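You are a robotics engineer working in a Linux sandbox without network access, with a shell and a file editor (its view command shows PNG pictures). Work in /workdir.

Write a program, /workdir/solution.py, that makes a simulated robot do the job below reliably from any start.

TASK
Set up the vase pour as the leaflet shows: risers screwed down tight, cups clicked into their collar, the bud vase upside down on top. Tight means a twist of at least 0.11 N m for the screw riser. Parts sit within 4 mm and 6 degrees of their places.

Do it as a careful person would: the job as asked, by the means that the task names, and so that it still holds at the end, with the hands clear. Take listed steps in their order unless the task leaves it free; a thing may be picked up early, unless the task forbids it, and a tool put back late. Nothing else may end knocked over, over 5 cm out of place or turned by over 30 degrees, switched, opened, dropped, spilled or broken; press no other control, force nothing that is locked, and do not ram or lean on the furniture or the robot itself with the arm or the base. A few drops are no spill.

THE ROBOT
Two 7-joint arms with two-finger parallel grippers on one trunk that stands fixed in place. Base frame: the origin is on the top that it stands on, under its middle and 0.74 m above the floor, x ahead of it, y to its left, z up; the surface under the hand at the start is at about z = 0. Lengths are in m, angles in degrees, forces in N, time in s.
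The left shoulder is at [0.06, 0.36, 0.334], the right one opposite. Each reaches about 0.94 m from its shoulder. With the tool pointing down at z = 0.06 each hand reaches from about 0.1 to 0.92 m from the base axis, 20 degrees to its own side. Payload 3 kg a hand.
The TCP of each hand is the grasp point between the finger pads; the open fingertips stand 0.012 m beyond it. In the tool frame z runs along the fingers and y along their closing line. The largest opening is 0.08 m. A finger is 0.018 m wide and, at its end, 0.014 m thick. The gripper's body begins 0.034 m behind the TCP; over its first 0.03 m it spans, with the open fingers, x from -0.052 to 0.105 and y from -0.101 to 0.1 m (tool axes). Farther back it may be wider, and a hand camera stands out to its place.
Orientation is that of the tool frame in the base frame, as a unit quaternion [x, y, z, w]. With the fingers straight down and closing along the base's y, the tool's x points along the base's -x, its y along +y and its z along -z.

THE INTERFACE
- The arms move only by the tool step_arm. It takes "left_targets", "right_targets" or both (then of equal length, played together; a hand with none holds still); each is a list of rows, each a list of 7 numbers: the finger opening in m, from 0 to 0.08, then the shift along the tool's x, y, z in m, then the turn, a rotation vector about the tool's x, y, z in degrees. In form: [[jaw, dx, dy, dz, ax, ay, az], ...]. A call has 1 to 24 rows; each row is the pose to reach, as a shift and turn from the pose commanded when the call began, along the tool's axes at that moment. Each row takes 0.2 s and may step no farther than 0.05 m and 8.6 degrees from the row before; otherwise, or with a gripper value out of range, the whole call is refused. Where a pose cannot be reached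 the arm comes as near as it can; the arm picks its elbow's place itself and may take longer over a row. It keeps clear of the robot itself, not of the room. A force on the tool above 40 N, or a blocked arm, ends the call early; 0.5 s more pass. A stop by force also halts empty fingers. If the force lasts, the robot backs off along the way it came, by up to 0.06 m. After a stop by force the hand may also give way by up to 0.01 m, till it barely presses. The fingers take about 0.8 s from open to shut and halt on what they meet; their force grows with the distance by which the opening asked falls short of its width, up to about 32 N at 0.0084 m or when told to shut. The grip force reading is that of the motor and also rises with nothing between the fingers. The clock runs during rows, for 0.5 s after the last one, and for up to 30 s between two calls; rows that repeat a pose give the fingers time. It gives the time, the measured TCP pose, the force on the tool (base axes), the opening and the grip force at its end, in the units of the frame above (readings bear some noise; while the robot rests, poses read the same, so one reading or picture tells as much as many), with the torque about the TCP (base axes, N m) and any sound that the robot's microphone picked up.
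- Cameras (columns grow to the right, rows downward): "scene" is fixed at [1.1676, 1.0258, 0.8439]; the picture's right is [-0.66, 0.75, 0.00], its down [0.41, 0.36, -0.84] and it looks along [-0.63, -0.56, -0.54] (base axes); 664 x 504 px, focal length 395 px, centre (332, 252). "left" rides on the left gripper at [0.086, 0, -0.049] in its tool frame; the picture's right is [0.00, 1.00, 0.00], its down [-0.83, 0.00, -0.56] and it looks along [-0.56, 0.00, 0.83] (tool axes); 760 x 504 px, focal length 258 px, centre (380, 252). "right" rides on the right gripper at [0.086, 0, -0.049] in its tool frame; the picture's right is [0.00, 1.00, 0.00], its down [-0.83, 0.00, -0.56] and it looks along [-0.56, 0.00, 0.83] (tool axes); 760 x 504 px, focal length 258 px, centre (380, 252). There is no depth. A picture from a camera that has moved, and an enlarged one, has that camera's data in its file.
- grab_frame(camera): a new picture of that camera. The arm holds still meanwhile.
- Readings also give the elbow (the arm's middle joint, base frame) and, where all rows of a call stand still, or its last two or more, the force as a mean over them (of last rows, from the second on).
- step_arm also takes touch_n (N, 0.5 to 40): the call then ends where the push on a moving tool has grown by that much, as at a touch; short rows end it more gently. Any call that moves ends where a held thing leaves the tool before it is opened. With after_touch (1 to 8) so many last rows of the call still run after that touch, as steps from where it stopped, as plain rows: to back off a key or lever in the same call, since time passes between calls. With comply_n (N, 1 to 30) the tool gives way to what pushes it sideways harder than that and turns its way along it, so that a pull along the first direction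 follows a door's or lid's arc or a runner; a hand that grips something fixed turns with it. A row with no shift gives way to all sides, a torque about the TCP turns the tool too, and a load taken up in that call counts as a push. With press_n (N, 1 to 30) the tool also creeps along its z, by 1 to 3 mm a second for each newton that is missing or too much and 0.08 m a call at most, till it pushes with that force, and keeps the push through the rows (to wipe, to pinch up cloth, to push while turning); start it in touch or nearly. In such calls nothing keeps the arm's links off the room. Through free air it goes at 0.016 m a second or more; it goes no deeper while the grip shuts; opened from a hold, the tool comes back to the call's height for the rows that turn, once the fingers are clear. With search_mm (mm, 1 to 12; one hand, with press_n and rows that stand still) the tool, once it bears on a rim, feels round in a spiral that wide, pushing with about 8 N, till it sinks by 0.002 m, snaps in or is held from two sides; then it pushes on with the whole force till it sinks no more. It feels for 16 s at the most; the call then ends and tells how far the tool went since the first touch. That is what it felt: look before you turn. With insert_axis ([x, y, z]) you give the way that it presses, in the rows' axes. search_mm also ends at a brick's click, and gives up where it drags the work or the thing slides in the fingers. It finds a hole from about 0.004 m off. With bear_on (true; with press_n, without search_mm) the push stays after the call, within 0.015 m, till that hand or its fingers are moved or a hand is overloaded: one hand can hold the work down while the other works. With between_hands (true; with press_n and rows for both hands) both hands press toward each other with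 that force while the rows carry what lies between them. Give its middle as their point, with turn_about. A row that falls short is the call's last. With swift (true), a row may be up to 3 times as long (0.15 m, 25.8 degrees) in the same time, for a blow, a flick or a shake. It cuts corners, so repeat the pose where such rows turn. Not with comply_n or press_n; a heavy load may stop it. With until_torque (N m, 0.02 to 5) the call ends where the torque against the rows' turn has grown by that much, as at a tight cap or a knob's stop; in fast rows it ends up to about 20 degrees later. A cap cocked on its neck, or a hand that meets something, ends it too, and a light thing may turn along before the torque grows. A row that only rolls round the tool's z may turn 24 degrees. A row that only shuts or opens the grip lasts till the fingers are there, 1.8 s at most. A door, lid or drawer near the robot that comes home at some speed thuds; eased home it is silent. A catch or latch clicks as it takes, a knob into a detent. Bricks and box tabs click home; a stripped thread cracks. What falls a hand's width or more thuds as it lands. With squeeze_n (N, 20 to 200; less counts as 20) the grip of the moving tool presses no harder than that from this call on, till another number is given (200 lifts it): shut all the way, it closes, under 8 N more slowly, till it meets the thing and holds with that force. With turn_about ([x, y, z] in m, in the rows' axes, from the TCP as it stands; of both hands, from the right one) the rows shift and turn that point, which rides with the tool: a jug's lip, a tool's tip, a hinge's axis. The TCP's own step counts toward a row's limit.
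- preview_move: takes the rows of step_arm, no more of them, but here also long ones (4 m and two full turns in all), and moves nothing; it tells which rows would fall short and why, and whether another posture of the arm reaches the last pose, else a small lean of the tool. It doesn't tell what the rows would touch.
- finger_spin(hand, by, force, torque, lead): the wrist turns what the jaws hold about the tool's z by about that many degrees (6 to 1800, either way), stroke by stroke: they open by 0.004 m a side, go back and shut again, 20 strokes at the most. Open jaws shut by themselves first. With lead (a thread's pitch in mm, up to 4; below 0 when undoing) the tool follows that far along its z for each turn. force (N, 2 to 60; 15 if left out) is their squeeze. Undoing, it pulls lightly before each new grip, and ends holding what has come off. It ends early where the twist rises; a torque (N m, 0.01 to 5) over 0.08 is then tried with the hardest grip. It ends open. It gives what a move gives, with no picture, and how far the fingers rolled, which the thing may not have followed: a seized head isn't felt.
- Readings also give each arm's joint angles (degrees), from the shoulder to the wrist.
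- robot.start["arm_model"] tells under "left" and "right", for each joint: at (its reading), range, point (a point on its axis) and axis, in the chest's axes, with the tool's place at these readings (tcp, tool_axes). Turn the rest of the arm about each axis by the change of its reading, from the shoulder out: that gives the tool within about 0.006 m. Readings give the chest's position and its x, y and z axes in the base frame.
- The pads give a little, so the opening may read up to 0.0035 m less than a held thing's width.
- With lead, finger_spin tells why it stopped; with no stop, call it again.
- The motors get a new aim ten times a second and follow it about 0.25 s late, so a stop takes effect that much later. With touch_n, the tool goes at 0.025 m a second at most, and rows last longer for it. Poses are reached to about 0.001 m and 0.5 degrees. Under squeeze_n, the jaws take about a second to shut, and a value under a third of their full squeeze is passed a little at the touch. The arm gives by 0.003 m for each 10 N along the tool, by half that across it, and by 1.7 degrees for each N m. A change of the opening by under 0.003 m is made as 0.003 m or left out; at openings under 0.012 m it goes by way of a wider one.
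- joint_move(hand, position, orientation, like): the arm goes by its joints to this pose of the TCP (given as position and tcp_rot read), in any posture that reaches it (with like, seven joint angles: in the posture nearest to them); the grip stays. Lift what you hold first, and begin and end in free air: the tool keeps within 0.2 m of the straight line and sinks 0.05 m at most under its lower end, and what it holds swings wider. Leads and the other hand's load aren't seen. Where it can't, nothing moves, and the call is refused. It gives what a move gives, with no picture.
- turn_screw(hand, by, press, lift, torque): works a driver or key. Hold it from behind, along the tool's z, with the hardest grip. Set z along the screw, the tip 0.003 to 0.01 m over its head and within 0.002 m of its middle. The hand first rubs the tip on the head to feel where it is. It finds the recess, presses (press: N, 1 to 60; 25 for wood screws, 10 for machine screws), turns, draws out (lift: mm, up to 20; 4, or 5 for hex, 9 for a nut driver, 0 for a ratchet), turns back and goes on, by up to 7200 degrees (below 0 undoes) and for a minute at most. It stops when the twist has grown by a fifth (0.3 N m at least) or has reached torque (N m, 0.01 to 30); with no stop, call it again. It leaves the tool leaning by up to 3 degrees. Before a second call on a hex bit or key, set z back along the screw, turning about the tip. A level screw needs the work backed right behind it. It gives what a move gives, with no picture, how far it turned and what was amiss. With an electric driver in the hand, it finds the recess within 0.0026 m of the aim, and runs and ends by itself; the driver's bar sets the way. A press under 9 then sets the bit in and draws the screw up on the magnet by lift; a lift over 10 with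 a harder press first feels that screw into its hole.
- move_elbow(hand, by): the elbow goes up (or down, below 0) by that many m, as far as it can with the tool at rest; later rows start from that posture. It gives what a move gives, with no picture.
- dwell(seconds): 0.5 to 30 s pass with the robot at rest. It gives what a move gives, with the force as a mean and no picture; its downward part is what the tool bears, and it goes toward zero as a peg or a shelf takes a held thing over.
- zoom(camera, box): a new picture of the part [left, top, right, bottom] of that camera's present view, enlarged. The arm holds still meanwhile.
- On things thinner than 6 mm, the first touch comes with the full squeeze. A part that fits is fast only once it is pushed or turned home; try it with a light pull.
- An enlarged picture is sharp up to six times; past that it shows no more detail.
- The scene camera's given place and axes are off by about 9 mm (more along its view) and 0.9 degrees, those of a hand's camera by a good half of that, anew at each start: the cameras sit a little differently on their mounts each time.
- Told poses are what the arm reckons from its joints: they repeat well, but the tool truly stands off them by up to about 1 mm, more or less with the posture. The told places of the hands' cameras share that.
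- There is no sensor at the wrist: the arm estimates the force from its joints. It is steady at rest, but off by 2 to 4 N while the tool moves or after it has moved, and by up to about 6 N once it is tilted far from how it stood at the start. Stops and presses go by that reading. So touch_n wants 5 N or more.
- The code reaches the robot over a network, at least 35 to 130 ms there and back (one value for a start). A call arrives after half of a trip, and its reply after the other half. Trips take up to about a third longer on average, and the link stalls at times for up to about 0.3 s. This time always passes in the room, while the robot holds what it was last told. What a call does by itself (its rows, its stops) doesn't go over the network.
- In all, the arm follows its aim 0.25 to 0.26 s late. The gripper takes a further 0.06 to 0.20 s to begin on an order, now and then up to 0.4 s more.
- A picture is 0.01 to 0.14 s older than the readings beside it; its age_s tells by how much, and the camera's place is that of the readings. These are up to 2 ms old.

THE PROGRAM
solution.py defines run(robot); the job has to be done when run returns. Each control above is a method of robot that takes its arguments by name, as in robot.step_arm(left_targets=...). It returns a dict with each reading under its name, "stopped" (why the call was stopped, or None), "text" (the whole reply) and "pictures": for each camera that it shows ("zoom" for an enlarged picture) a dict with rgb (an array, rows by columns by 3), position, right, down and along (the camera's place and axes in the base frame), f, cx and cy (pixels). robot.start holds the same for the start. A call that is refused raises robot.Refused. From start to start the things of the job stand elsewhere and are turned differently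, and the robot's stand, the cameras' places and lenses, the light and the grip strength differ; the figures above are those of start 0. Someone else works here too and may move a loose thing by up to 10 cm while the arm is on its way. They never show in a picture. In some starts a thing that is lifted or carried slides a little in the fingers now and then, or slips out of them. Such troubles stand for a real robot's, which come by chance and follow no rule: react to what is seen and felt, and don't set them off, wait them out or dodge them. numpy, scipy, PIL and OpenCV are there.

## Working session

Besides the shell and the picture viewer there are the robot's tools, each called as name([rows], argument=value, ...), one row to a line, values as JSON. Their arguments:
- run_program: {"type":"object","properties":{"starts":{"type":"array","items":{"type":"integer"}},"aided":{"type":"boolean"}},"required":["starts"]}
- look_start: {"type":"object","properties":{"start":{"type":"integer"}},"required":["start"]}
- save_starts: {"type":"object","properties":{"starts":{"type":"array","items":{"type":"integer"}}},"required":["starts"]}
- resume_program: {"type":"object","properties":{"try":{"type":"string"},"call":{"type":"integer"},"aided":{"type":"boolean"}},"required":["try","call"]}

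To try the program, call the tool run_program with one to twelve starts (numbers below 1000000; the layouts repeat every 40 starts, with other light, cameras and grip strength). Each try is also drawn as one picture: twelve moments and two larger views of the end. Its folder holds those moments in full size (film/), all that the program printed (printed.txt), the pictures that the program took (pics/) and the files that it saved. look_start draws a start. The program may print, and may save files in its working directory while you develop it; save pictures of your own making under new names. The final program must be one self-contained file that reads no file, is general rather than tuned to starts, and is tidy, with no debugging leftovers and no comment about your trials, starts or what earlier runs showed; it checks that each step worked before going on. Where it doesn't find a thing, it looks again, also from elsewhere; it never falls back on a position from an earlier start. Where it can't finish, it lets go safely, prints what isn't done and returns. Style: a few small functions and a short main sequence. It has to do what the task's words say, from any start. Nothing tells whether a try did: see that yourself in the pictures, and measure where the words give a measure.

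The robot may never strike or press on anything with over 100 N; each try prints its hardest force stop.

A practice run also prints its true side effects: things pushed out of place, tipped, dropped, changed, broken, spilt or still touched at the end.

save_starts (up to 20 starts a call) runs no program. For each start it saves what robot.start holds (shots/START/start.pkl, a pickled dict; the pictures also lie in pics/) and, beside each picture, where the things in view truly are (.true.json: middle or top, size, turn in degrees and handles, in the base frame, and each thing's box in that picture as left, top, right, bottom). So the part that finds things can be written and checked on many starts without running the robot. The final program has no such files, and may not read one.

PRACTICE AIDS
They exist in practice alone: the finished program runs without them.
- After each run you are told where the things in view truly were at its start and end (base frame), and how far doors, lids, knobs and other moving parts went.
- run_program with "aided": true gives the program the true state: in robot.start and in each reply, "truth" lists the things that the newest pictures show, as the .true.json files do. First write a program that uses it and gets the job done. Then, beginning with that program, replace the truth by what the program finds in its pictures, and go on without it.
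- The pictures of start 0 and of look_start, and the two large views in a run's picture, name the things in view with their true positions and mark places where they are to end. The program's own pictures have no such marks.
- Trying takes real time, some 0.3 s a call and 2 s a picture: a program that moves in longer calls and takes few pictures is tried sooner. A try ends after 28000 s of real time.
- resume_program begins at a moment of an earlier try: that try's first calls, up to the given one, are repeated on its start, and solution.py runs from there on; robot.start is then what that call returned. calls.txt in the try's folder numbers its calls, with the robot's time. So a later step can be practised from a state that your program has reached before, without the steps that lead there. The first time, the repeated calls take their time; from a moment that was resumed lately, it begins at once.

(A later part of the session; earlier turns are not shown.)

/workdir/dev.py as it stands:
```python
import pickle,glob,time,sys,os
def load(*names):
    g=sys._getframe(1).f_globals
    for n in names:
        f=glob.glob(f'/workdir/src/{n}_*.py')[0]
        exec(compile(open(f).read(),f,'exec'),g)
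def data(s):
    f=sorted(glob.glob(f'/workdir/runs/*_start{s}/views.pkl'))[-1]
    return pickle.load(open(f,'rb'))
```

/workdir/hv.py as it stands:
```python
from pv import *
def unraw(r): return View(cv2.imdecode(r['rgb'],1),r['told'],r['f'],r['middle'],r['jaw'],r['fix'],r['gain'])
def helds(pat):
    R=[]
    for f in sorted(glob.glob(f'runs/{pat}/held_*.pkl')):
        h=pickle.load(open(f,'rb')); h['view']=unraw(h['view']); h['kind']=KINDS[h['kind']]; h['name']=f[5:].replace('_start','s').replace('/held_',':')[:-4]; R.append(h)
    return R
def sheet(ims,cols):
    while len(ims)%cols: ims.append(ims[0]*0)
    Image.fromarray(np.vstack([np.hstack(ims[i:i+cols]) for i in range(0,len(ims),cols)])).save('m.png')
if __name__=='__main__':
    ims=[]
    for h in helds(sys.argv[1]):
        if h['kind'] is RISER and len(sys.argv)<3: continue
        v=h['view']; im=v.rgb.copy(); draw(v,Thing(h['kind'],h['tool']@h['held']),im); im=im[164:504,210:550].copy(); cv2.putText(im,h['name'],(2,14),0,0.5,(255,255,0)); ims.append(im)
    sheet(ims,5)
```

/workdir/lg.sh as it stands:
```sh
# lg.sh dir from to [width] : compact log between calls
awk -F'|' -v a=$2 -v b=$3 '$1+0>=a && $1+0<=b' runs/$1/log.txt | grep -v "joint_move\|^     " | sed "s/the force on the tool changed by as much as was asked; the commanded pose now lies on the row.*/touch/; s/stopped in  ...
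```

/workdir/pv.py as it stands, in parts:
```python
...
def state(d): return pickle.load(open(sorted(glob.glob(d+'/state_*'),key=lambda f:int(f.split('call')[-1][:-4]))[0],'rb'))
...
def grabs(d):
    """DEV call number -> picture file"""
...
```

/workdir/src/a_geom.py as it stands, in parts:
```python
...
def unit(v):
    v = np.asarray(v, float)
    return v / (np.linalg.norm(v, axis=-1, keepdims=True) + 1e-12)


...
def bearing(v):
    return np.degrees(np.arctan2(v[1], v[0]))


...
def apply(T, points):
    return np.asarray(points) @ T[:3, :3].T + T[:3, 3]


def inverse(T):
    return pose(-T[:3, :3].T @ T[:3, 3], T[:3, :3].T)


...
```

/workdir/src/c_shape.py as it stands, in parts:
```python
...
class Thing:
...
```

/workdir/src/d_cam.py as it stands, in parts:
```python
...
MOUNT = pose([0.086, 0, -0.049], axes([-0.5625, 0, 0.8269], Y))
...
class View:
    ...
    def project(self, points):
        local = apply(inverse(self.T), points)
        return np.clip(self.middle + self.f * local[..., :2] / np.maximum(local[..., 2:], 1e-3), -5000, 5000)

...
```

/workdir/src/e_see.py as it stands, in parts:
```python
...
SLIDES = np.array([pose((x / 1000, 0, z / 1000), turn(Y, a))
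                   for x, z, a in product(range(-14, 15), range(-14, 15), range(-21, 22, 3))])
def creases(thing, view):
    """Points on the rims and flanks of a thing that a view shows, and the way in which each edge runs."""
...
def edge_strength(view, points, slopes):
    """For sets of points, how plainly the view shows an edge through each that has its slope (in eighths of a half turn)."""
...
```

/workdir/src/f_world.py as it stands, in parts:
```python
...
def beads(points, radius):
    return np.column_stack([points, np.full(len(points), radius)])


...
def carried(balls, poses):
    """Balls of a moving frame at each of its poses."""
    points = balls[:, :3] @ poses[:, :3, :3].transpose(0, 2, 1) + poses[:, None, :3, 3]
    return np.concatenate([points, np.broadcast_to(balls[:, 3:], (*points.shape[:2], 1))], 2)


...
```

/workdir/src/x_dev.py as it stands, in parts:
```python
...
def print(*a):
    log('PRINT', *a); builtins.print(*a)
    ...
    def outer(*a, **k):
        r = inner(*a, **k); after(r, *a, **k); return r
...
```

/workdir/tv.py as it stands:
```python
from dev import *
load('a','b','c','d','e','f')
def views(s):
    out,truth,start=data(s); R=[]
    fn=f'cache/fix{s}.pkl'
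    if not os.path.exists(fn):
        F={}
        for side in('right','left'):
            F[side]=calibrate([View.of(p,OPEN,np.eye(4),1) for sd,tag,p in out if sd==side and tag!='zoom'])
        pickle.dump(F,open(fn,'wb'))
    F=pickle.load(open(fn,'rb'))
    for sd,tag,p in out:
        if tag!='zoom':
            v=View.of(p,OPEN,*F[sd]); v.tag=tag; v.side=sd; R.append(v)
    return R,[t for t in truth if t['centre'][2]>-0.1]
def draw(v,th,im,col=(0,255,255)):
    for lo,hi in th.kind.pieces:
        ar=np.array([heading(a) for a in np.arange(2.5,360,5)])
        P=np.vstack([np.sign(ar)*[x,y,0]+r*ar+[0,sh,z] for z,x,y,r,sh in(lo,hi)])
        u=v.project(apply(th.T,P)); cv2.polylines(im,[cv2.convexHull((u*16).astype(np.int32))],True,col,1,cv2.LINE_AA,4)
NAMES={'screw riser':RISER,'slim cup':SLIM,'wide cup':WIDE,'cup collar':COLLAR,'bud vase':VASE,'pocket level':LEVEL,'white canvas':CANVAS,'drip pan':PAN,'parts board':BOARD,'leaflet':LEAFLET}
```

```bash
cd /workdir && sed -n '/^def lay_canvas/,/^# ---/p' runs/017_start14/solution.py | tail -12;  bash lg.sh 017_start14 319 326 170; echo; n=$(grep -m1 -n "no longer" runs/022_start0/log.txt | cut -d: -f2 | cut -d'|' -f1); bash lg.sh 022_start0 $((n-12)) $((n+1)) 200;  grep -h "hold \|no longer\|leant\|blocked" runs/022_start*/log.txt | cut -c1-170
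```

```text
        if not carry(arms, grips, carry_path(held_canvas(arms, grips), above, height)):
            raise Trouble("the canvas was held up on its way")
        clamp_force(arms)
        carry(arms, grips, [above] * 2)
    finally:
        now = held_canvas(arms, grips)
        carry(arms, grips, line(now, shifted(now, Z * (goal[2, 3] - 0.002 - now[2, 3])), 0.001, 7), touch_n=5)
        canvas.T = held_canvas(arms, grips)
        unclamp(arms)


# ---------------------------------------------------------------- the steps of the leaflet
319|1146 s {'touch_n': 5} r [684.2 -109.6 63.5] w41.2 F[-0.5, 0.0, 0.4] Tz0.01 l [496.7 31.9 68.2] w41.0 F[0.3, 2.1, 0.5] Tz0.02 ["STOP 3: touch
320|1149 s  r [692.2 -115.1 63.8] w40.2 F[-0.8, 1.2, -0.3] Tz0.09 l [488.8 38.0 68.2] w40.0 F[0.5, 0.8, 0.8] Tz0.07 
321|1150 s  r [692.3 -116.3 124.0] w40.2 F[0.2, 2.9, 0.6] Tz0.25 
322|1152 s  l [488.2 38.4 127.5] w40.0 F[1.0, 1.8, -0.4] Tz0.02 
322|1152 laid canvas [590.4 -39.0 70.8] tilt 0.5 yaw 179.2 | err [-47.6 -291.0 25.8] tilt 0 yaw 91.0 place [590.2 -38.4 55.5]
324|1156 s  r [692.4 -116.3 123.8] w80.0 F[-0.2, 2.3, 0.9] Tz0.22 

48|85 refit riser [679.0 -376.2 27.7] tilt 90.0 yaw -163.7 | err [0.0 -0.2 1.7] tilt 90 yaw -74.0 sup 0.83 moved [-0.4 0.1 0.1]
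48|85 plan right riser tool tilt 38 cam z 0.61 pitch 53 at [673.0 -378.0 29.3]
49|88 s  r [648.2 -260.0 155.6] w50.9 F[1.5, -2.1, 0.5]  
53|96 s {'touch_n': 8} r [672.5 -378.4 28.9] w50.9 F[-3.1, 1.8, 1.5]  
54|97 s {'squeeze_n': 200} r [672.5 -378.3 28.9] w35.0 F[-3.1, 1.8, 1.5]  
56|98 s  r [672.8 -378.1 59.8] w27.7 F[-0.9, 2.6, -0.7]  
57|100 s  r [673.0 -377.7 109.5] w27.7 F[-1.9, 2.7, 0.9]  
58|104    jmove  r [739.7 -324.0 131.9] w0.0 F[-1.2, 3.0, 0.6] ['heard: thud', 'stopped: the held thing left the tool; the commanded pose is now the measured one'] 
58|104 PRINT Setback: the riser is no longer in the fingers
58|104 === STEP 1 riser cpu 31
59|106 s  r [739.4 -323.4 131.4] w79.8 F[-0.5, 3.0, -0.2]  
58|104 PRINT Setback: the riser is no longer in the fingers
124|211 hold riser d 0.0 [0.0 0.0 0.0] rot 0 TRUE slide [0.4 0.6 -0.6] off [0.0 0.7 0.6] tilt 0
167|435 hold riser d 0.0 [0.0 0.0 0.0] rot 0 TRUE slide [0.2 0.6 0.1] off [-1.0 -0.4 1.3] tilt 16
192|470 hold riser d 0.0 [0.0 0.0 0.0] rot 0 TRUE slide [-0.9 0.7 -0.1] off [-0.5 0.0 -1.1] tilt 0
231|698 hold riser d 1.0 [1.0 0.0 0.0] rot 0 TRUE slide [-0.7 -0.5 -0.4] off [-1.7 -0.4 1.0] tilt 0
59|108 hold riser d 2.2 [-2.0 0.0 1.0] rot 0 TRUE slide [0.5 0.2 -0.3] off [3.3 -0.4 -0.8] tilt 0
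101|321 hold riser d 0.0 [0.0 0.0 0.0] rot 0 TRUE slide [0.6 0.2 0.6] off [0.2 0.2 -0.1] tilt 0
142|550 hold riser d 2.2 [-2.0 0.0 1.0] rot 0 TRUE slide [0.2 0.4 0.4] off [2.3 0.4 -1.4] tilt 0
181|766 hold riser d 1.4 [-1.0 0.0 1.0] rot 0 TRUE slide [-0.6 -0.7 0.8] off [0.6 -0.4 -0.7] tilt 0
60|105 hold riser d 0.0 [0.0 0.0 0.0] rot 0 TRUE slide [-0.3 0.7 0.1] off [-0.1 0.2 0.8] tilt 1
107|366 hold riser d 0.0 [0.0 0.0 0.0] rot 0 TRUE slide [0.8 -0.3 -0.2] off [-0.6 0.2 0.2] tilt 16
132|404 hold riser d 0.0 [0.0 0.0 0.0] rot 0 TRUE slide [-0.6 -0.2 0.0] off [-0.6 -0.5 -0.3] tilt 0
172|642 hold riser d 0.0 [0.0 0.0 0.0] rot 0 TRUE slide [-0.5 -0.2 0.0] off [-0.6 -0.3 0.6] tilt 16
198|678 hold riser d 2.0 [0.0 0.0 2.0] rot 0 TRUE slide [-0.1 -0.8 2.9] off [-0.2 -0.6 1.0] tilt 0
240|904 hold riser d 1.0 [0.0 0.0 1.0] rot 0 TRUE slide [-0.5 0.2 1.4] off [-1.3 0.3 0.8] tilt 16
294|979 hold riser d 0.0 [0.0 0.0 0.0] rot 0 TRUE slide [1.4 0.4 0.3] off [1.7 0.1 -0.6] tilt 0
60|101 hold riser d 0.0 [0.0 0.0 0.0] rot 0 TRUE slide [0.1 0.6 0.3] off [-0.3 0.3 -0.5] tilt 0
105|340 hold riser d 0.0 [0.0 0.0 0.0] rot 0 TRUE slide [1.1 0.2 -0.2] off [-0.3 0.2 -0.0] tilt 0
148|564 hold riser d 0.0 [0.0 0.0 0.0] rot 0 TRUE slide [0.3 0.4 0.1] off [-0.7 0.1 0.9] tilt 8
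174|600 hold riser d 2.2 [-2.0 0.0 1.0] rot 0 TRUE slide [0.4 0.2 0.2] off [1.9 0.1 -1.0] tilt 0
217|843 hold riser d 0.0 [0.0 0.0 0.0] rot 0 TRUE slide [1.2 0.1 -0.1] off [0.3 0.6 -0.1] tilt 16
242|877 hold riser d 0.0 [0.0 0.0 0.0] rot 0 TRUE slide [-0.4 -0.3 0.9] off [-0.8 -0.4 -0.6] tilt 0
65|111 hold riser d 3.2 [-3.0 0.0 1.0] rot 0 TRUE slide [0.3 -0.1 -0.8] off [3.4 -0.1 -1.1] tilt 91
89|144 hold riser d 0.0 [0.0 0.0 0.0] rot 0 TRUE slide [1.1 0.5 -0.1] off [1.2 0.1 0.7] tilt 16
111|172 PRINT Setback: the riser is no longer in the fingers
149|225 hold riser d 0.0 [0.0 0.0 0.0] rot 0 TRUE slide [0.5 0.8 -0.3] off [1.5 0.5 0.0] tilt 1
190|445 hold riser d 0.0 [0.0 0.0 0.0] rot 0 TRUE slide [0.4 -1.0 0.2] off [1.6 -0.6 0.3] tilt 0
254|726 hold riser d 0.0 [0.0 0.0 0.0] rot 0 TRUE slide [0.0 -0.5 -0.3] off [0.1 0.1 1.0] tilt 1
295|954 hold riser d 0.0 [0.0 0.0 0.0] rot 0 TRUE slide [0.0 -0.2 0.1] off [-0.2 -0.1 0.5] tilt 0
63|107 hold riser d 0.7 [-0.2 0.0 -0.0] rot -3 TRUE slide [-0.9 0.3 -0.5] off [-0.1 -0.1 0.8] tilt 90
92|151 hold riser d 0.0 [0.0 0.0 0.0] rot 0 TRUE slide [1.7 -2.4 -0.7] off [1.9 -1.1 0.7] tilt 1
134|369 hold riser d 1.4 [-1.0 0.0 1.0] rot 0 TRUE slide [0.3 -0.2 -0.1] off [2.3 -0.1 -0.8] tilt 0
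175|596 hold riser d 0.0 [0.0 0.0 0.0] rot 0 TRUE slide [-0.5 0.4 1.3] off [-0.1 -0.0 1.8] tilt 16
201|633 hold riser d 0.0 [0.0 0.0 0.0] rot 0 TRUE slide [0.4 -0.6 0.4] off [0.1 0.2 0.2] tilt 0
237|854 PRINT Setback: the riser is no longer in the fingers
283|911 hold collar d 0.0 [0.0 0.0 0.0] rot 0 TRUE slide [-0.3 0.2 1.2] off [0.6 0.4 0.5] tilt 0
319|956 hold level d 0.0 [0.0 0.0 0.0] rot 0 TRUE slide [0.2 0.4 -0.3] off [-0.9 0.6 -0.8] tilt 0
356|1006 hold level d 0.0 [0.0 0.0 0.0] rot 0 TRUE slide [-0.1 0.6 -0.5] off [0.2 -0.2 -1.0] tilt 0
392|1050 hold level d 0.0 [0.0 0.0 0.0] rot 0 TRUE slide [0.5 0.0 -0.1] off [0.2 1.0 -0.4] tilt 0
428|1095 hold level d 0.0 [0.0 0.0 0.0] rot 0 TRUE slide [0.1 -0.8 -0.5] off [0.3 0.2 -1.3] tilt 0
464|1139 hold level d 0.0 [0.0 0.0 0.0] rot 0 TRUE slide [-0.3 0.3 -0.4] off [0.4 0.8 -1.1] tilt 1
500|1186 hold level d 0.0 [0.0 0.0 0.0] rot 0 TRUE slide [-0.9 -0.1 -0.4] off [0.2 -0.7 -1.4] tilt 0
59|111 hold riser d 0.0 [0.0 0.0 0.0] rot 0 TRUE slide [-0.2 0.5 -0.1] off [0.0 0.4 0.8] tilt 0
100|338 hold riser d 0.0 [0.0 0.0 0.0] rot 0 TRUE slide [-0.5 1.1 -0.3] off [0.5 0.1 -0.1] tilt 2
146|596 hold riser d 0.0 [0.0 0.0 0.0] rot 0 TRUE slide [-0.7 0.9 -0.6] off [-0.7 0.4 0.2] tilt 0
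189|814 hold riser d 0.0 [0.0 0.0 0.0] rot 0 TRUE slide [-0.8 0.5 0.7] off [-1.2 0.1 1.8] tilt 8
243|885 hold riser d 0.0 [0.0 0.0 0.0] rot 0 TRUE slide [0.1 0.1 1.5] off [0.5 0.2 0.7] tilt 1
467|1440 hold vase d 0.0 [0.0 0.0 0.0] rot 0 TRUE slide [-0.6 1.3 0.9] off [-1.2 1.0 1.3] tilt 0
60|104 hold riser d 0.0 [0.0 0.0 0.0] rot 0 TRUE slide [0.9 0.1 0.3] off [-0.1 -0.2 1.3] tilt 1
101|332 hold riser d 0.0 [0.0 0.0 0.0] rot 0 TRUE slide [0.5 -0.5 0.8] off [0.5 -0.4 1.5] tilt 0
144|552 hold riser d 0.0 [0.0 0.0 0.0] rot 0 TRUE slide [-0.3 -0.1 0.5] off [-0.6 -0.4 2.0] tilt 0
190|778 hold riser d 0.0 [0.0 0.0 0.0] rot 0 TRUE slide [0.5 -0.4 -0.1] off [1.8 0.2 0.9] tilt 90
217|815 hold riser d 0.0 [0.0 0.0 0.0] rot 0 TRUE slide [-0.6 0.2 -0.5] off [-0.3 0.0 0.4] tilt 0
```

```bash
cd /workdir && for x in "022_start3 111" "022_start4 237" "020_start12 89" "020_start12 199" "022_start12 0"; do set -- $x; echo "-- $1"; awk -F'|' -v a=$(($2-7)) -v b=$2 '$1+0>=a && $1+0<=b' runs/$1/log.txt | grep -v "^     \|refit\|STEP" | cut -c1-190; done; grep -h "hold \|PRINT" runs/022_start12/log.txt | head -12 | cut -c1-150; grep -h -B3 "no longer\|heard" runs/017_start*/log.txt | cut -c1-160 | head -40
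```

```text
-- 022_start3
104|163 plan right riser tool tilt 0 cam z -0.00 pitch 0 at [605.0 -310.3 34.0]
105|165    step_arm  r [597.6 -190.6 163.5] w49.8 F[-0.2, -1.5, -0.2]  
106|166    joint_move  r [605.6 -310.8 93.8] w49.8 F[0.2, 0.0, -1.0]  
108|170    step_arm {'touch_n': 8} r [604.8 -310.4 34.2] w49.8 F[1.5, -0.4, 1.4]  
109|171    step_arm {'squeeze_n': 200} r [604.7 -310.3 34.2] w35.6 F[1.1, -1.0, 1.6]  
111|172    step_arm  r [605.5 -310.3 66.1] w0.0 F[0.8, -0.9, 0.6] ['stopped in row 3 (right hand): the held thing left the tool; the commanded pose is now the measured one'] 
111|172 PRINT Setback: the riser is no longer in the fingers
-- 022_start4
230|842    joint_move  r [604.5 -158.0 225.7] w50.8 F[-0.3, 1.3, 1.7]  
231|845    joint_move  r [570.5 -200.9 81.0] w50.8 F[1.1, 1.9, 1.4]  
233|848    step_arm {'touch_n': 8} r [561.4 -229.3 29.7] w50.8 F[1.1, 2.0, 1.3]  
234|850    step_arm {'squeeze_n': 200} r [561.4 -229.3 29.7] w35.1 F[1.1, 1.9, 1.4]  
236|851    step_arm  r [561.3 -228.8 59.5] w35.1 F[1.4, 1.8, -0.4]  
237|854    jmove  r [579.4 -167.3 143.4] w0.0 F[1.1, 1.3, 1.8] ['stopped (right hand): the held thing left the tool; the commanded pose is now the measured one'] OFF POSTURE [   4.   22.   1
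237|854 PRINT Setback: the riser is no longer in the fingers
-- 020_start12
82|137    joint_move  r [565.1 -341.7 110.1] w51.1 F[-0.2, 1.1, 1.6]  
83|138    step_arm  r [565.9 -341.5 84.2] w51.1 F[-0.3, -0.2, 0.8]  
85|141    step_arm {'touch_n': 8} r [585.6 -331.9 30.7] w51.1 F[1.4, 1.9, 2.5]  
86|142    step_arm {'squeeze_n': 200} r [585.4 -332.1 30.4] w35.2 F[-1.0, 1.2, 1.9]  
87|142 held riser [590.6 -330.0 27.6] tilt 90.0 yaw -157.8 | err [-1.4 0.0 0.6] tilt 90 yaw -68.0 truth-expected in tool [-0.9 -0.6 1.1]
88|144    step_arm  r [586.0 -331.6 60.5] w29.2 F[0.9, 0.4, 1.0]  
89|144    step_arm  r [586.0 -332.1 63.7] w0.0 F[-1.4, -1.2, 1.6] ['stopped in row 1 (right hand): the held thing left the tool; the commanded pose is now the measured one'] 
89|144 PRINT Setback: the riser is no longer in the fingers
-- 020_start12
192|468    step_arm {'touch_n': 8} r [579.1 -333.0 30.1] w50.0 F[0.9, 1.3, 2.0]  
193|469    step_arm {'squeeze_n': 200} r [579.2 -333.2 30.1] w35.2 F[0.3, 0.9, 2.2]  
194|469 held riser [584.4 -330.9 27.3] tilt 90.1 yaw -156.4 | err [0.4 0.1 1.3] tilt 90 yaw -66.0 truth-expected in tool [0.9 0.1 1.1]
195|470    step_arm  r [578.4 -333.5 59.7] w34.8 F[0.9, 0.2, 2.0]  
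196|472    step_arm  r [578.4 -332.4 159.8] w34.8 F[2.8, -0.6, 0.4]  
197|476    step_arm  r [512.0 -36.4 159.1] w34.8 F[-2.6, -2.0, 1.3]  
198|478    step_arm  r [512.7 -36.5 76.0] w34.8 F[-2.6, -1.2, 1.2]  
199|478 held riser [512.7 -39.3 70.3] tilt 0.3 yaw -143.6 | err [-0.3 8.7 0.3] tilt 10 yaw 1.0 truth-expected in tool [3.1 -0.2 8.2]
199|478 SLID by truth
-- 022_start12
60|105 hold riser d 0.0 [0.0 0.0 0.0] rot 0 TRUE slide [-0.3 0.7 0.1] off [-0.1 0.2 0.8] tilt 1
107|366 hold riser d 0.0 [0.0 0.0 0.0] rot 0 TRUE slide [0.8 -0.3 -0.2] off [-0.6 0.2 0.2] tilt 16
132|404 hold riser d 0.0 [0.0 0.0 0.0] rot 0 TRUE slide [-0.6 -0.2 0.0] off [-0.6 -0.5 -0.3] tilt 0
172|642 hold riser d 0.0 [0.0 0.0 0.0] rot 0 TRUE slide [-0.5 -0.2 0.0] off [-0.6 -0.3 0.6] tilt 16
198|678 hold riser d 2.0 [0.0 0.0 2.0] rot 0 TRUE slide [-0.1 -0.8 2.9] off [-0.2 -0.6 1.0] tilt 0
240|904 hold riser d 1.0 [0.0 0.0 1.0] rot 0 TRUE slide [-0.5 0.2 1.4] off [-1.3 0.3 0.8] tilt 16
257|931 PRINT Setback: the riser has moved
294|979 hold riser d 0.0 [0.0 0.0 0.0] rot 0 TRUE slide [1.4 0.4 0.3] off [1.7 0.1 -0.6] tilt 0
332|1204 PRINT Setback: the right hand was held up
373|1274 PRINT Setback: the right hand was held up
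415|1344 PRINT Setback: the right hand was held up
458|1415 PRINT Setback: the right hand was held up
307|987    step_arm {'squeeze_n': 200} r [667.5 -272.2 29.6] w35.3 F[2.6, -3.3, 0.3] Tz-0.15 
308|988    step_arm  r [667.6 -272.1 69.0] w35.3 F[0.6, -2.9, -2.4] Tz0.02 
309|990    step_arm  r [667.2 -271.6 157.5] w0.0 F[0.5, -3.1, -2.5] Tz-0.28 ['stopped in row 4 (right hand): the held thing left the tool; the commanded pose is
309|990 PRINT Trying again: the riser is no longer in the fingers
310|992    step_arm  r [667.3 -271.5 157.6] w80.2 F[0.8, -3.3, -2.5] Tz-0.21 ['heard: thud']
--
364|1208    step_arm  r [457.8 23.5 167.8] w23.4 F[-2.6, -2.8, 14.5] Tz0.15 
365|1209    step_arm  r [458.0 23.6 167.6] w23.4 F[-3.8, -3.8, 18.7] Tz0.15 
366|1210    step_arm  r [458.0 23.7 167.3] w23.4 F[-4.2, -4.2, 20.5] Tz0.15 
367|1211    step_arm  r [458.6 24.4 166.8] w23.4 F[-1.5, -3.6, 21.7] Tz0.17 ['heard: snap']
--
467|1357    step_arm  r [456.8 22.8 270.6] w22.6 F[-0.3, -2.4, 12.4] Tz-0.1 
468|1358    step_arm  r [457.0 22.8 270.5] w22.6 F[-0.5, -2.3, 15.9] Tz-0.1 
469|1359    step_arm  r [457.4 23.1 270.6] w22.6 F[-0.9, -2.6, 17.8] Tz-0.1 
470|1360    step_arm  r [457.5 23.3 269.6] w22.6 F[-2.1, -3.4, 20.4] Tz0.04 ['heard: snap']
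--
114|194    step_arm {'squeeze_n': 200} r [628.7 -357.0 33.4] w35.2 F[0.0, 3.2, 3.4] Tz0.21 
115|195    step_arm  r [628.8 -356.8 73.8] w35.2 F[0.9, 0.4, 0.1] Tz-0.09 
116|196    step_arm  r [628.6 -356.6 109.9] w0.0 F[0.2, 0.9, 0.3] Tz-0.2 ['stopped in row 2 (right hand): the held thing left the tool; the commanded pose is no
116|196 PRINT Trying again: the riser is no longer in the fingers
--
433|1309    step_arm  r [593.7 -39.5 168.1] w22.8 F[-4.5, 1.4, 17.1] Tz0.05 
434|1310    step_arm  r [593.7 -39.3 168.0] w22.8 F[-3.8, 0.5, 18.8] Tz0.05 
435|1312    step_arm  r [593.5 -39.4 167.9] w22.8 F[-2.3, 2.2, 20.7] Tz0.02 
436|1313    step_arm  r [594.1 -39.1 167.0] w22.8 F[-1.8, -0.1, 21.8] Tz0.05 ['heard: snap']
--
496|1398    step_arm  r [594.3 -40.2 271.3] w23.2 F[0.1, 0.8, 10.6] Tz-0.04 
497|1399    step_arm  r [595.1 -40.2 271.2] w23.2 F[0.4, 1.1, 12.0] Tz0.0 
498|1400    step_arm  r [595.0 -40.0 271.1] w23.2 F[0.5, 0.7, 15.3] Tz-0.01 
499|1401    step_arm  r [594.4 -40.3 270.2] w23.2 F[-1.1, -0.9, 16.2] Tz0.03 ['heard: snap']
```

```bash
cd /workdir && cat > t30.py <<'E'
from hv import *
def parts(held,before,after):
    before, after = replace(before, told=MOUNT), replace(after, told=MOUNT)
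    points, tangents = creases(held, before)
    slopes = np.round(bearing((before.project(points + 0.01 * tangents) - before.project(points)).T) / 22.5) % 8
    beside = points + np.multiply.outer(np.linspace(-0.0025, 0.0025, 21), unit(np.cross(tangents, points - before.eye)))
    strength = edge_strength(before, beside, slopes)
    points, weights = beside[strength.argmax(0), np.arange(len(points))], strength.max(0) ** 2
    moved = carried(beads(points, 0), SLIDES)[..., :3]
    d = np.linalg.norm(moved - points, axis=2).mean(1)
    return edge_strength(after, moved, slopes) @ weights / weights.sum(), d
for h in helds(sys.argv[1]):
    held=Thing(h['kind'],h['grasp']['held']); sc,d=parts(held,unraw(h['grasp']['view']),h['view'])
    a,b=(apply(inverse(x['tool']),x['truth']['centre']) for x in (h['grasp'],h)); ts=np.linalg.norm((b-a)[[0,2]])
    r=[d[np.argmax(sc-p*d)]*1000 for p in (4,10,20,30)]
    if r[0]>1.5 or ts>0.002: print(h['name'],h['kind'].name,'true %.1f'%(ts*1000),'zero %.2f best %.2f'%(sc[d.argmin()],sc.max()),np.round(r,1))
E
python3 t30.py '02*'
```

```text
020s12:199 riser true 7.4 zero 0.12 best 0.61 [4.5 4.5 4.5 4.5]
020s12:201 riser true 7.5 zero 0.12 best 0.61 [4.9 4.5 4.5 4.5]
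021s12:129 riser true 0.8 zero 0.56 best 0.61 [3.2 3.2 0.5 0.5]
022s1:059 riser true 0.6 zero 0.64 best 0.67 [2.2 2.2 0.  0. ]
022s1:142 riser true 0.5 zero 0.43 best 0.45 [2.2 0.  0.  0. ]
022s12:198 riser true 2.9 zero 0.29 best 0.63 [2. 2. 2. 2.]
022s2:174 riser true 0.5 zero 0.55 best 0.56 [2.2 0.  0.  0. ]
022s3:065 riser true 0.8 zero 0.48 best 0.57 [3.2 3.2 3.2 0. ]
```

```bash
cd /workdir && bash lg.sh 022_start4 237 520 150 | grep "refit\|PRINT\|plan\|survey" | head -32; grep -A9 "survey" runs/022_start4/log.txt | tail -10 | cut -c1-110
```

```text
237|854 PRINT Setback: the riser is no longer in the fingers
252|876 refit canvas [639.0 387.5 46.7] tilt 2.1 yaw 92.5 | err [0.0 2.5 1.7] tilt 0 yaw 93.0 sup 0.87 moved [-0.0 0.4 -1.0]
252|876 refit wide cup [375.2 446.5 39.4] tilt 0.0 yaw -48.1 | err [-1.8 0.5 1.4] tilt 0 yaw 143.0 sup 0.62 moved [-1.4 -0.7 -0.4]
252|876 refit vase [453.2 306.1 61.5] tilt 180.0 yaw 18.7 | err [-1.8 0.1 0.5] tilt 0 yaw -67.0 sup 0.71 moved [-0.2 -0.4 -0.6]
252|876 refit slim cup [537.2 -164.4 24.1] tilt 88.6 yaw 146.2 | err [0.2 0.6 -1.9] tilt 89 yaw -124.0 sup 0.76 moved [-0.8 -1.4 -0.4]
252|876 refit collar [672.0 -129.5 19.3] tilt 0.0 yaw -132.7 | err [1.0 0.5 -2.7] tilt 0 yaw 17.0 sup 0.81 moved [0.6 -0.3 -0.7]
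252|876 refit level [695.3 -209.5 22.1] tilt 0.0 yaw 17.6 | err [1.3 -0.5 -0.9] tilt 0 yaw 18.0 sup 0.76 moved [1.2 0.0 -0.7]
252|876 survey 
260|886 refit riser [536.0 -112.4 16.7] tilt 90.0 yaw -61.1 | err [0.0 -0.4 -0.3] tilt 90 yaw -150.0 sup 0.77 moved [-0.3 0.5 -2.2]
260|886 PRINT Setback: no room to handle the riser
264|890 refit riser [535.6 -112.2 16.6] tilt 90.0 yaw -61.1 | err [-0.4 -0.2 -0.4] tilt 90 yaw -150.0 sup 0.76 moved [-0.4 0.2 -1.1]
268|894 refit slim cup [536.8 -164.9 24.6] tilt 88.6 yaw 145.8 | err [-0.2 0.1 -1.4] tilt 89 yaw -124.0 sup 0.87 moved [-0.4 -0.5 0.5]
272|897 refit collar [672.0 -130.4 19.6] tilt 0.0 yaw -176.8 | err [1.0 -0.4 -2.4] tilt 0 yaw 17.0 sup 0.90 moved [-0.0 -0.9 0.2]
272|897 plan right collar tool tilt 0 cam z -0.00 pitch 0 at [672.0 -130.4 36.5]
297|929 refit riser [536.1 -112.0 17.6] tilt 90.0 yaw -60.7 | err [0.1 -0.0 0.6] tilt 90 yaw -150.0 sup 0.78 moved [0.5 0.2 -0.1]
297|929 PRINT Setback: no room to handle the riser
301|934 refit riser [536.0 -112.3 17.0] tilt 90.0 yaw -61.5 | err [0.0 -0.3 0.0] tilt 90 yaw -150.0 sup 0.78 moved [-0.1 -0.2 -0.8]
305|937 refit slim cup [536.4 -164.7 24.4] tilt 88.6 yaw 145.9 | err [-0.6 0.3 -1.6] tilt 89 yaw -124.0 sup 0.86 moved [-0.4 0.2 -1.4]
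309|942 refit level [693.4 -209.6 22.4] tilt 0.0 yaw 17.9 | err [-0.6 -0.6 -0.6] tilt 0 yaw 18.0 sup 0.87 moved [-2.0 -0.1 0.3]
309|942 plan right level tool tilt 0 cam z -0.00 pitch 0 at [693.4 -209.6 28.0]
334|977 refit riser [535.9 -112.3 17.3] tilt 90.0 yaw -61.1 | err [-0.1 -0.3 0.3] tilt 90 yaw -150.0 sup 0.79 moved [-0.1 -0.0 -0.5]
334|977 PRINT Setback: no room to handle the riser
338|982 refit riser [536.1 -112.6 17.1] tilt 90.0 yaw -60.9 | err [0.1 -0.6 0.1] tilt 90 yaw -150.0 sup 0.79 moved [0.2 -0.4 -0.5]
342|986 refit slim cup [535.9 -163.9 24.5] tilt 88.6 yaw 146.0 | err [-1.1 1.1 -1.5] tilt 89 yaw -124.0 sup 0.86 moved [-0.5 0.8 -1.3]
346|990 refit level [585.6 -295.6 21.5] tilt 0.0 yaw -0.0 | err [-0.4 -0.6 -1.5] tilt 0 yaw 0.0 sup 0.88 moved [0.5 -0.6 -1.1]
346|990 plan right level tool tilt 0 cam z 0.00 pitch 0 at [585.6 -295.6 28.0]
370|1026 refit riser [535.8 -112.5 15.5] tilt 90.0 yaw -61.3 | err [-0.2 -0.5 -1.5] tilt 90 yaw -150.0 sup 0.78 moved [-0.2 0.2 -2.1]
370|1026 PRINT Setback: no room to handle the riser
374|1030 refit riser [536.1 -112.1 17.0] tilt 90.0 yaw -60.7 | err [0.1 -0.1 0.0] tilt 90 yaw -150.0 sup 0.78 moved [0.3 0.4 -0.5]
378|1034 refit slim cup [537.0 -164.6 24.7] tilt 88.6 yaw 145.9 | err [-0.0 0.4 -1.3] tilt 89 yaw -124.0 sup 0.88 moved [1.1 -0.7 -1.1]
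382|1038 refit level [674.2 -234.4 21.7] tilt 0.0 yaw 179.9 | err [-0.8 -0.4 -1.3] tilt 0 yaw 0.0 sup 0.87 moved [-0.4 0.6 -0.5]
382|1038 plan right level tool tilt 0 cam z -0.00 pitch 0 at [674.2 -234.4 28.0]
252|876 survey 
     pan [544.8 70.4 10.0] tilt 0.0 yaw 91.3 | err [-0.2 0.4 -0.0] tilt 0 yaw 91.0 
     canvas [639.0 387.5 46.7] tilt 2.1 yaw 92.5 | err [0.0 2.5 1.7] tilt 0 yaw 93.0 
     wide cup [375.2 446.5 39.4] tilt 0.0 yaw -48.1 | err [-1.8 0.5 1.4] tilt 0 yaw 143.0 
     vase [453.2 306.1 61.5] tilt 180.0 yaw 18.7 | err [-1.8 0.1 0.5] tilt 0 yaw -67.0 
     slim cup [537.2 -164.4 24.1] tilt 88.6 yaw 146.2 | err [0.2 0.6 -1.9] tilt 89 yaw -124.0 
     collar [672.0 -129.5 19.3] tilt 0.0 yaw -132.7 | err [1.0 0.5 -2.7] tilt 0 yaw 17.0 
     level [695.3 -209.5 22.1] tilt 0.0 yaw 17.6 | err [1.3 -0.5 -0.9] tilt 0 yaw 18.0 
     riser [536.3 -112.9 18.9] tilt 83.2 yaw -61.9 | err [0.3 -0.9 1.9] tilt 90 yaw -150.0
253|880    joint_move  r [659.7 -59.2 262.4] w80.0 F[0.2, 0.8, 1.6]  
```

View /workdir/runs/022_start4/film/11_1210s.png

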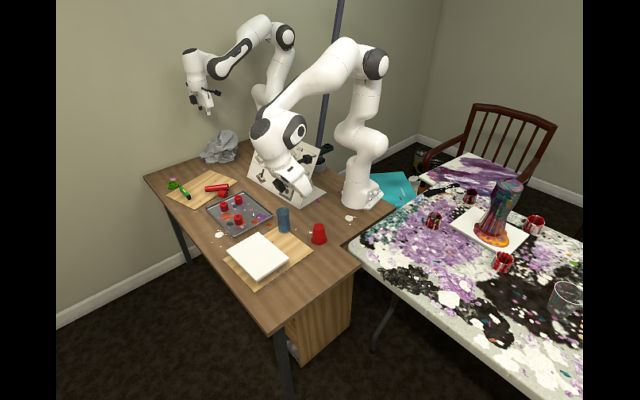

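```bash
cd /workdir && cat > t31.py <<'E'
from pv import *
d=sys.argv[1]; g=grabs(d); st=state(d); ims=[]
for n in sys.argv[2:]:
    c=max(k for k in g if k<=int(n)); ims.append(np.array(Image.open(g[c]).convert('RGB')))
while len(ims)%2: ims.append(ims[0]*0)
Image.fromarray(np.vstack([np.hstack(ims[i:i+2]) for i in range(0,len(ims),2)])).save('m.png')
E
python3 t31.py runs/022_start4 262 264
```

```text
(no output)
```

View /workdir/m.png

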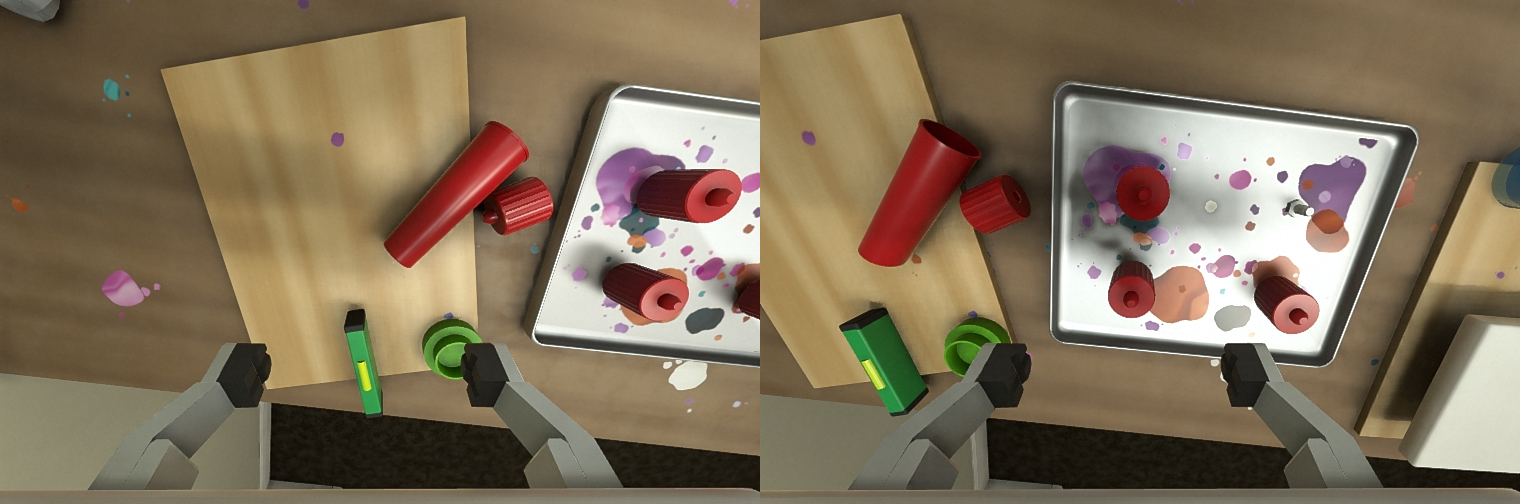

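```bash
cd /workdir && n=$(grep -m1 "no free way" runs/022_start3/log.txt | cut -d'|' -f1); awk -F'|' -v a=$((n-9)) -v b=$((n+6)) '$1+0>=a && $1+0<=b' runs/022_start3/log.txt | cut -c1-170; ls runs/022_start3/*.pkl | grep state; grep -h "OFF POSTURE\|refused" runs/022*/log.txt | cut -c1-230 | head -20; grep -h "lowered\|top at" runs/022*/log.txt | awk '{print $NF}' | tr '\n' ' '
```

```text
211|661    step_arm  r [516.0 -8.6 120.6] w79.9 F[1.6, 0.1, 2.2]  
212|663    joint_move  r [694.9 -40.5 235.0] w79.9 F[1.8, -0.1, 1.1]  
214|665    joint_move  r [484.0 210.6 235.6] w79.9 F[1.2, -1.8, 1.6]  
215|665 pan pan [554.8 52.7 10.0] tilt 0.0 yaw 88.3 | err [0.8 0.7 -0.0] tilt 0 yaw 88.0
216|668    joint_move  r [583.9 -275.7 154.2] w79.9 F[1.6, 1.1, -0.6]  
218|669    joint_move  r [503.7 -69.6 153.5] w79.9 F[0.9, 0.2, 0.8]  
219|669 refit riser [499.0 -190.2 26.1] tilt 90.0 yaw 149.1 | err [0.0 0.8 0.1] tilt 90 yaw -121.0 sup 0.78 moved [-0.2 -0.4 0.2]
219|669 plan right riser tool tilt 38 cam z -0.61 pitch 53 at [497.9 -189.5 29.3]
220|671    step_arm  r [504.1 -70.3 153.8] w51.2 F[0.8, 0.3, 0.8]  
220|671 PRINT Setback: no free way for the right arm
220|671 === STEP 3 riser cpu 46
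221|674    step_arm  r [504.1 -70.3 153.7] w79.9 F[0.8, 0.3, 0.7]  
222|675    joint_move  r [480.7 -200.7 322.3] w79.9 F[0.7, 0.5, 0.9]  
224|678    joint_move  r [669.6 -121.7 286.1] w79.9 F[-0.2, -0.4, 0.0]  
226|680    joint_move  r [594.5 -288.1 375.4] w79.9 F[1.1, -0.3, 0.3]  
runs/022_start3/state_1_call169.pkl
runs/022_start3/state_2_call210.pkl
runs/022_start3/state_3_call274.pkl
runs/022_start3/state_4_call317.pkl
runs/022_start3/state_s_call129.pkl
runs/022_start3/state_s_call235.pkl
runs/022_start3/state_s_call362.pkl
runs/022_start3/state_s_call404.pkl
runs/022_start3/state_s_call41.pkl
runs/022_start3/state_s_call448.pkl
runs/022_start3/state_s_call485.pkl
runs/022_start3/state_s_call520.pkl
runs/022_start3/state_s_call561.pkl
runs/022_start3/state_s_call602.pkl
runs/022_start3/state_s_call644.pkl
68|117    jmove  l [481.4 199.7 322.7] w80.2 F[0.5, -0.7, -1.0]  OFF POSTURE [ 18.  -3.   0. 121.   7.  83.  16.] vs [5.5, -3.5, 12.2, 121.5, 7.3, 82.8, 15.3]
477|1429    jmove  l [497.7 245.5 152.3] w55.9 F[-0.5, 1.1, 0.1]  OFF POSTURE [ 16.   3.  -1. 144.  -0.  36.  -4.] vs [4.6, 3.6, 10.0, 144.1, -1.6, 35.8, -2.8]
530|1521    jmove  r [523.9 -188.5 217.8] w80.0 F[0.8, -1.3, -2.0]  OFF POSTURE [  8.   2.  22. 138. -54.  50.  58.] vs [-0.3, 1.6, 30.0, 138.1, -54.6, 49.9, 58.5]
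267|944    jmove  l [480.9 198.6 322.4] w79.9 F[-0.5, -1.5, 1.4]  OFF POSTURE [ 18.  -3.   0. 121.   7.  83.  16.] vs [5.8, -3.4, 12.1, 121.4, 7.0, 82.9, 15.7]
237|854    jmove  r [579.4 -167.3 143.4] w0.0 F[1.1, 1.3, 1.8] ['stopped (right hand): the held thing left the tool; the commanded pose is now the measured one'] OFF POSTURE [   4.   22.   16.  116.    2.   54. -145.] vs [0.8, 24.
245|870    jmove  l [481.0 198.7 322.7] w80.0 F[-1.0, 1.0, 1.3]  OFF POSTURE [ 18.  -3.   0. 121.   7.  83.  16.] vs [5.8, -3.5, 12.2, 121.5, 7.0, 82.9, 15.6]
217|852    jmove  l [481.3 198.5 321.7] w80.0 F[-0.1, -0.4, 0.9]  OFF POSTURE [ 18.  -3.   0. 121.   7.  83.  16.] vs [5.5, -3.3, 12.3, 121.4, 7.3, 83.0, 15.4]
455|1420    jmove  l [439.4 336.6 205.5] w72.0 F[0.1, -1.7, 1.7]  OFF POSTURE [ 16.   2.   3. 139. -34.  77. -25.] vs [7.7, 1.4, 11.3, 139.2, -34.3, 76.8, -25.2]
0.4 49.1 1.2 -1.0 48.9 0.8 49.0 2.7 47.9 -0.5 48.2 -1.7 48.2 7.6 0.1 48.3 7.2 0.7 48.7 -0.3 7.3 -0.4 48.7 0.3 0.7 48.8 0.0 -0.1 48.9 6.0 -0.7 48.4 -0.8 48.4 1.2 5.6 -1.3 48.3 0.1 -1.5 48.4 0.1 -0.2 -1.2 48.5 7.0 0.2 48.7 0.5 48.7 -0.0 48.6 0.8 -1.1 47.8 -1.9 47.9 0.0 -0.1 47.4 -0.4 0.1 -0.3 0.3 -0.5 -0.3 -0.4 0.3 49.3 7.8 -0.5 49.4 0.7 49.4 1.3 -0.6 49.7 1.2 1.0 48.4 8.1 -0.3 48.6 8.9 0.5 48.4 1.4 0.4 48.3 
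```

```bash
cd /workdir && tail -22 runs/022_start2/log.txt | cut -c1-210; echo; grep -B2 "held up" runs/022_start6/log.txt | tail -8 | cut -c1-210;  echo; grep -B2 "held up\|did not get" runs/022_start1/log.txt | tail -22 | cut -c1-250
```

```text
476|1450 pan pan [567.2 45.2 10.0] tilt 0.0 yaw 0.2 | err [0.2 0.2 -0.0] tilt 0 yaw 0.0
477|1452    joint_move  r [540.3 -152.7 340.1] w79.8 F[-0.2, 0.9, 1.1]  
478|1454    joint_move  r [420.0 -400.0 340.0] w79.8 F[1.7, -1.1, 0.5]  
479|1457    joint_move  l [590.9 209.5 201.4] w80.0 F[1.0, 0.2, 1.2]  
481|1458    joint_move  l [682.8 439.2 201.9] w80.0 F[0.9, -0.1, 0.6]  
482|1458 refit canvas [594.6 340.5 47.2] tilt 12.0 yaw 88.1 | err [-1.4 0.5 -0.8] tilt 12 yaw 88.0 sup 0.97 moved [0.2 -0.7 -2.8]
482|1458 carry 0.09 turn 92 [('[525.4 248.4 27.5]', 15, -0.26), ('[666.3 432.4 55.2]', 15, -0.26)]
483|1467    joint_move  l [419.8 460.0 339.8] w80.0 F[0.6, 0.0, 2.0]  
484|1469    step_arm  l [420.8 459.7 339.8] w56.4 F[0.3, 1.2, 1.1]  
485|1473    joint_move  l [666.4 432.0 114.7] w56.4 F[-0.1, 0.4, 2.4]  
486|1475    step_arm  r [420.1 -400.2 340.2] w55.8 F[1.1, -1.9, 1.6]  
487|1478    joint_move  r [623.3 -142.4 287.2] w55.8 F[-1.4, -1.5, 1.1]  
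488|1480    joint_move  r [525.9 248.2 87.4] w55.8 F[0.7, -0.4, 0.3]  
491|1484    step_arm {'touch_n': 8} r [525.6 248.5 29.6] w55.8 F[-0.2, -1.1, 3.4] ["stopped in row 3 (right hand): the force on the tool changed by as much as was asked; the commanded pose now lies on the row's
491|1484 PRINT Setback: the right hand was held up
492|1485    step_arm  r [525.9 248.4 30.2] w70.7 F[1.9, -1.1, 4.3]  
493|1486    step_arm  r [501.8 238.6 83.7] w70.8 F[0.6, 0.5, 0.4]  
494|1489    joint_move  r [611.4 -142.9 280.1] w70.8 F[1.5, -0.4, 1.6]  
495|1492    joint_move  r [419.5 -399.9 339.9] w70.8 F[0.8, -0.2, 1.9]  
496|1496    joint_move  l [420.6 460.2 340.3] w56.4 F[0.8, -0.7, 0.2]  
496|1496 PRINT Not done: canvas, level, wide cup, collar, slim cup, vase
496|1496 END cpu 91

--
559|1581    step_arm {'touch_n': 8} r [698.0 161.1 56.2] w55.9 F[0.8, -3.0, -0.4]  
560|1584    step_arm {'touch_n': 8} l [541.0 330.7 38.0] w55.9 F[-1.5, 2.4, 0.1] ["stopped in row 3 (left hand): the force on the tool changed by as much as was asked; the commanded pose now lies on the row's l
560|1584 PRINT Setback: the left hand was held up
--
606|1658    step_arm {'touch_n': 8} r [695.8 159.8 56.1] w56.2 F[0.1, -0.1, 0.1]  
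607|1660    step_arm {'touch_n': 8} l [541.3 329.5 38.2] w55.9 F[0.2, 0.2, -0.5] ["stopped in row 3 (left hand): the force on the tool changed by as much as was asked; the commanded pose now lies on the row's l
607|1660 PRINT Setback: the left hand was held up

322|1159    step_arm {'touch_n': 8} r [423.6 246.1 46.0] w56.0 F[-0.1, -0.1, 0.6] ['stopped in row 3 (right hand): the force on the tool passed its limit at 40 N (the readings are from after the stop); the commanded pose is now the measured one'] 
322|1159 PRINT Setback: the right hand was held up
--
364|1227    joint_move  r [422.0 244.7 99.8] w54.9 F[0.2, -1.9, -0.1]  
367|1230    step_arm {'touch_n': 8} r [423.8 246.2 47.9] w54.9 F[0.9, -1.1, 0.4] ["stopped in row 3 (right hand): the force on the tool changed by as much as was asked; the commanded pose now lies on the row's line, as far along as the tool got"] 
367|1230 PRINT Setback: the right hand was held up
--
398|1284    joint_move  r [423.1 245.0 99.9] w55.9 F[1.8, -2.4, -1.0]  
401|1288    step_arm {'touch_n': 8} r [422.3 245.6 50.3] w55.9 F[1.0, -1.7, -1.0] ["stopped in row 3 (right hand): the force on the tool changed by as much as was asked; the commanded pose now lies on the row's line, as far along as the tool got"] 
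401|1288 PRINT Setback: the right hand was held up
--
443|1370    step_arm  r [356.8 77.5 131.1] w55.7 F[0.7, -3.6, -1.3]  
444|1372    step_arm  l [563.1 -25.7 128.9] w55.7 F[-1.0, -0.8, -1.2]  
444|1372 PRINT Setback: the canvas did not get to its place
--
481|1438    joint_move  r [590.4 11.9 69.7] w56.0 F[1.2, -2.2, 0.0]  
484|1441    step_arm {'touch_n': 8} r [589.4 11.9 20.4] w56.0 F[-0.4, -2.3, 3.0] ['stopped in row 3 (right hand): the force on the tool passed its limit at 40 N (the readings are from after the stop); the commanded pose is now the measured one'] 
484|1441 PRINT Setback: the right hand was held up
--
522|1509    joint_move  r [348.9 -93.7 77.7] w56.0 F[0.8, -2.2, -0.8]  
525|1513    step_arm {'touch_n': 8} r [348.5 -93.9 21.9] w55.9 F[0.8, -2.6, -0.3] ["stopped in row 3 (right hand): the force on the tool changed by as much as was asked; the commanded pose now lies on the row's line, as far along as the tool got"] 
525|1513 PRINT Setback: the right hand was held up
```

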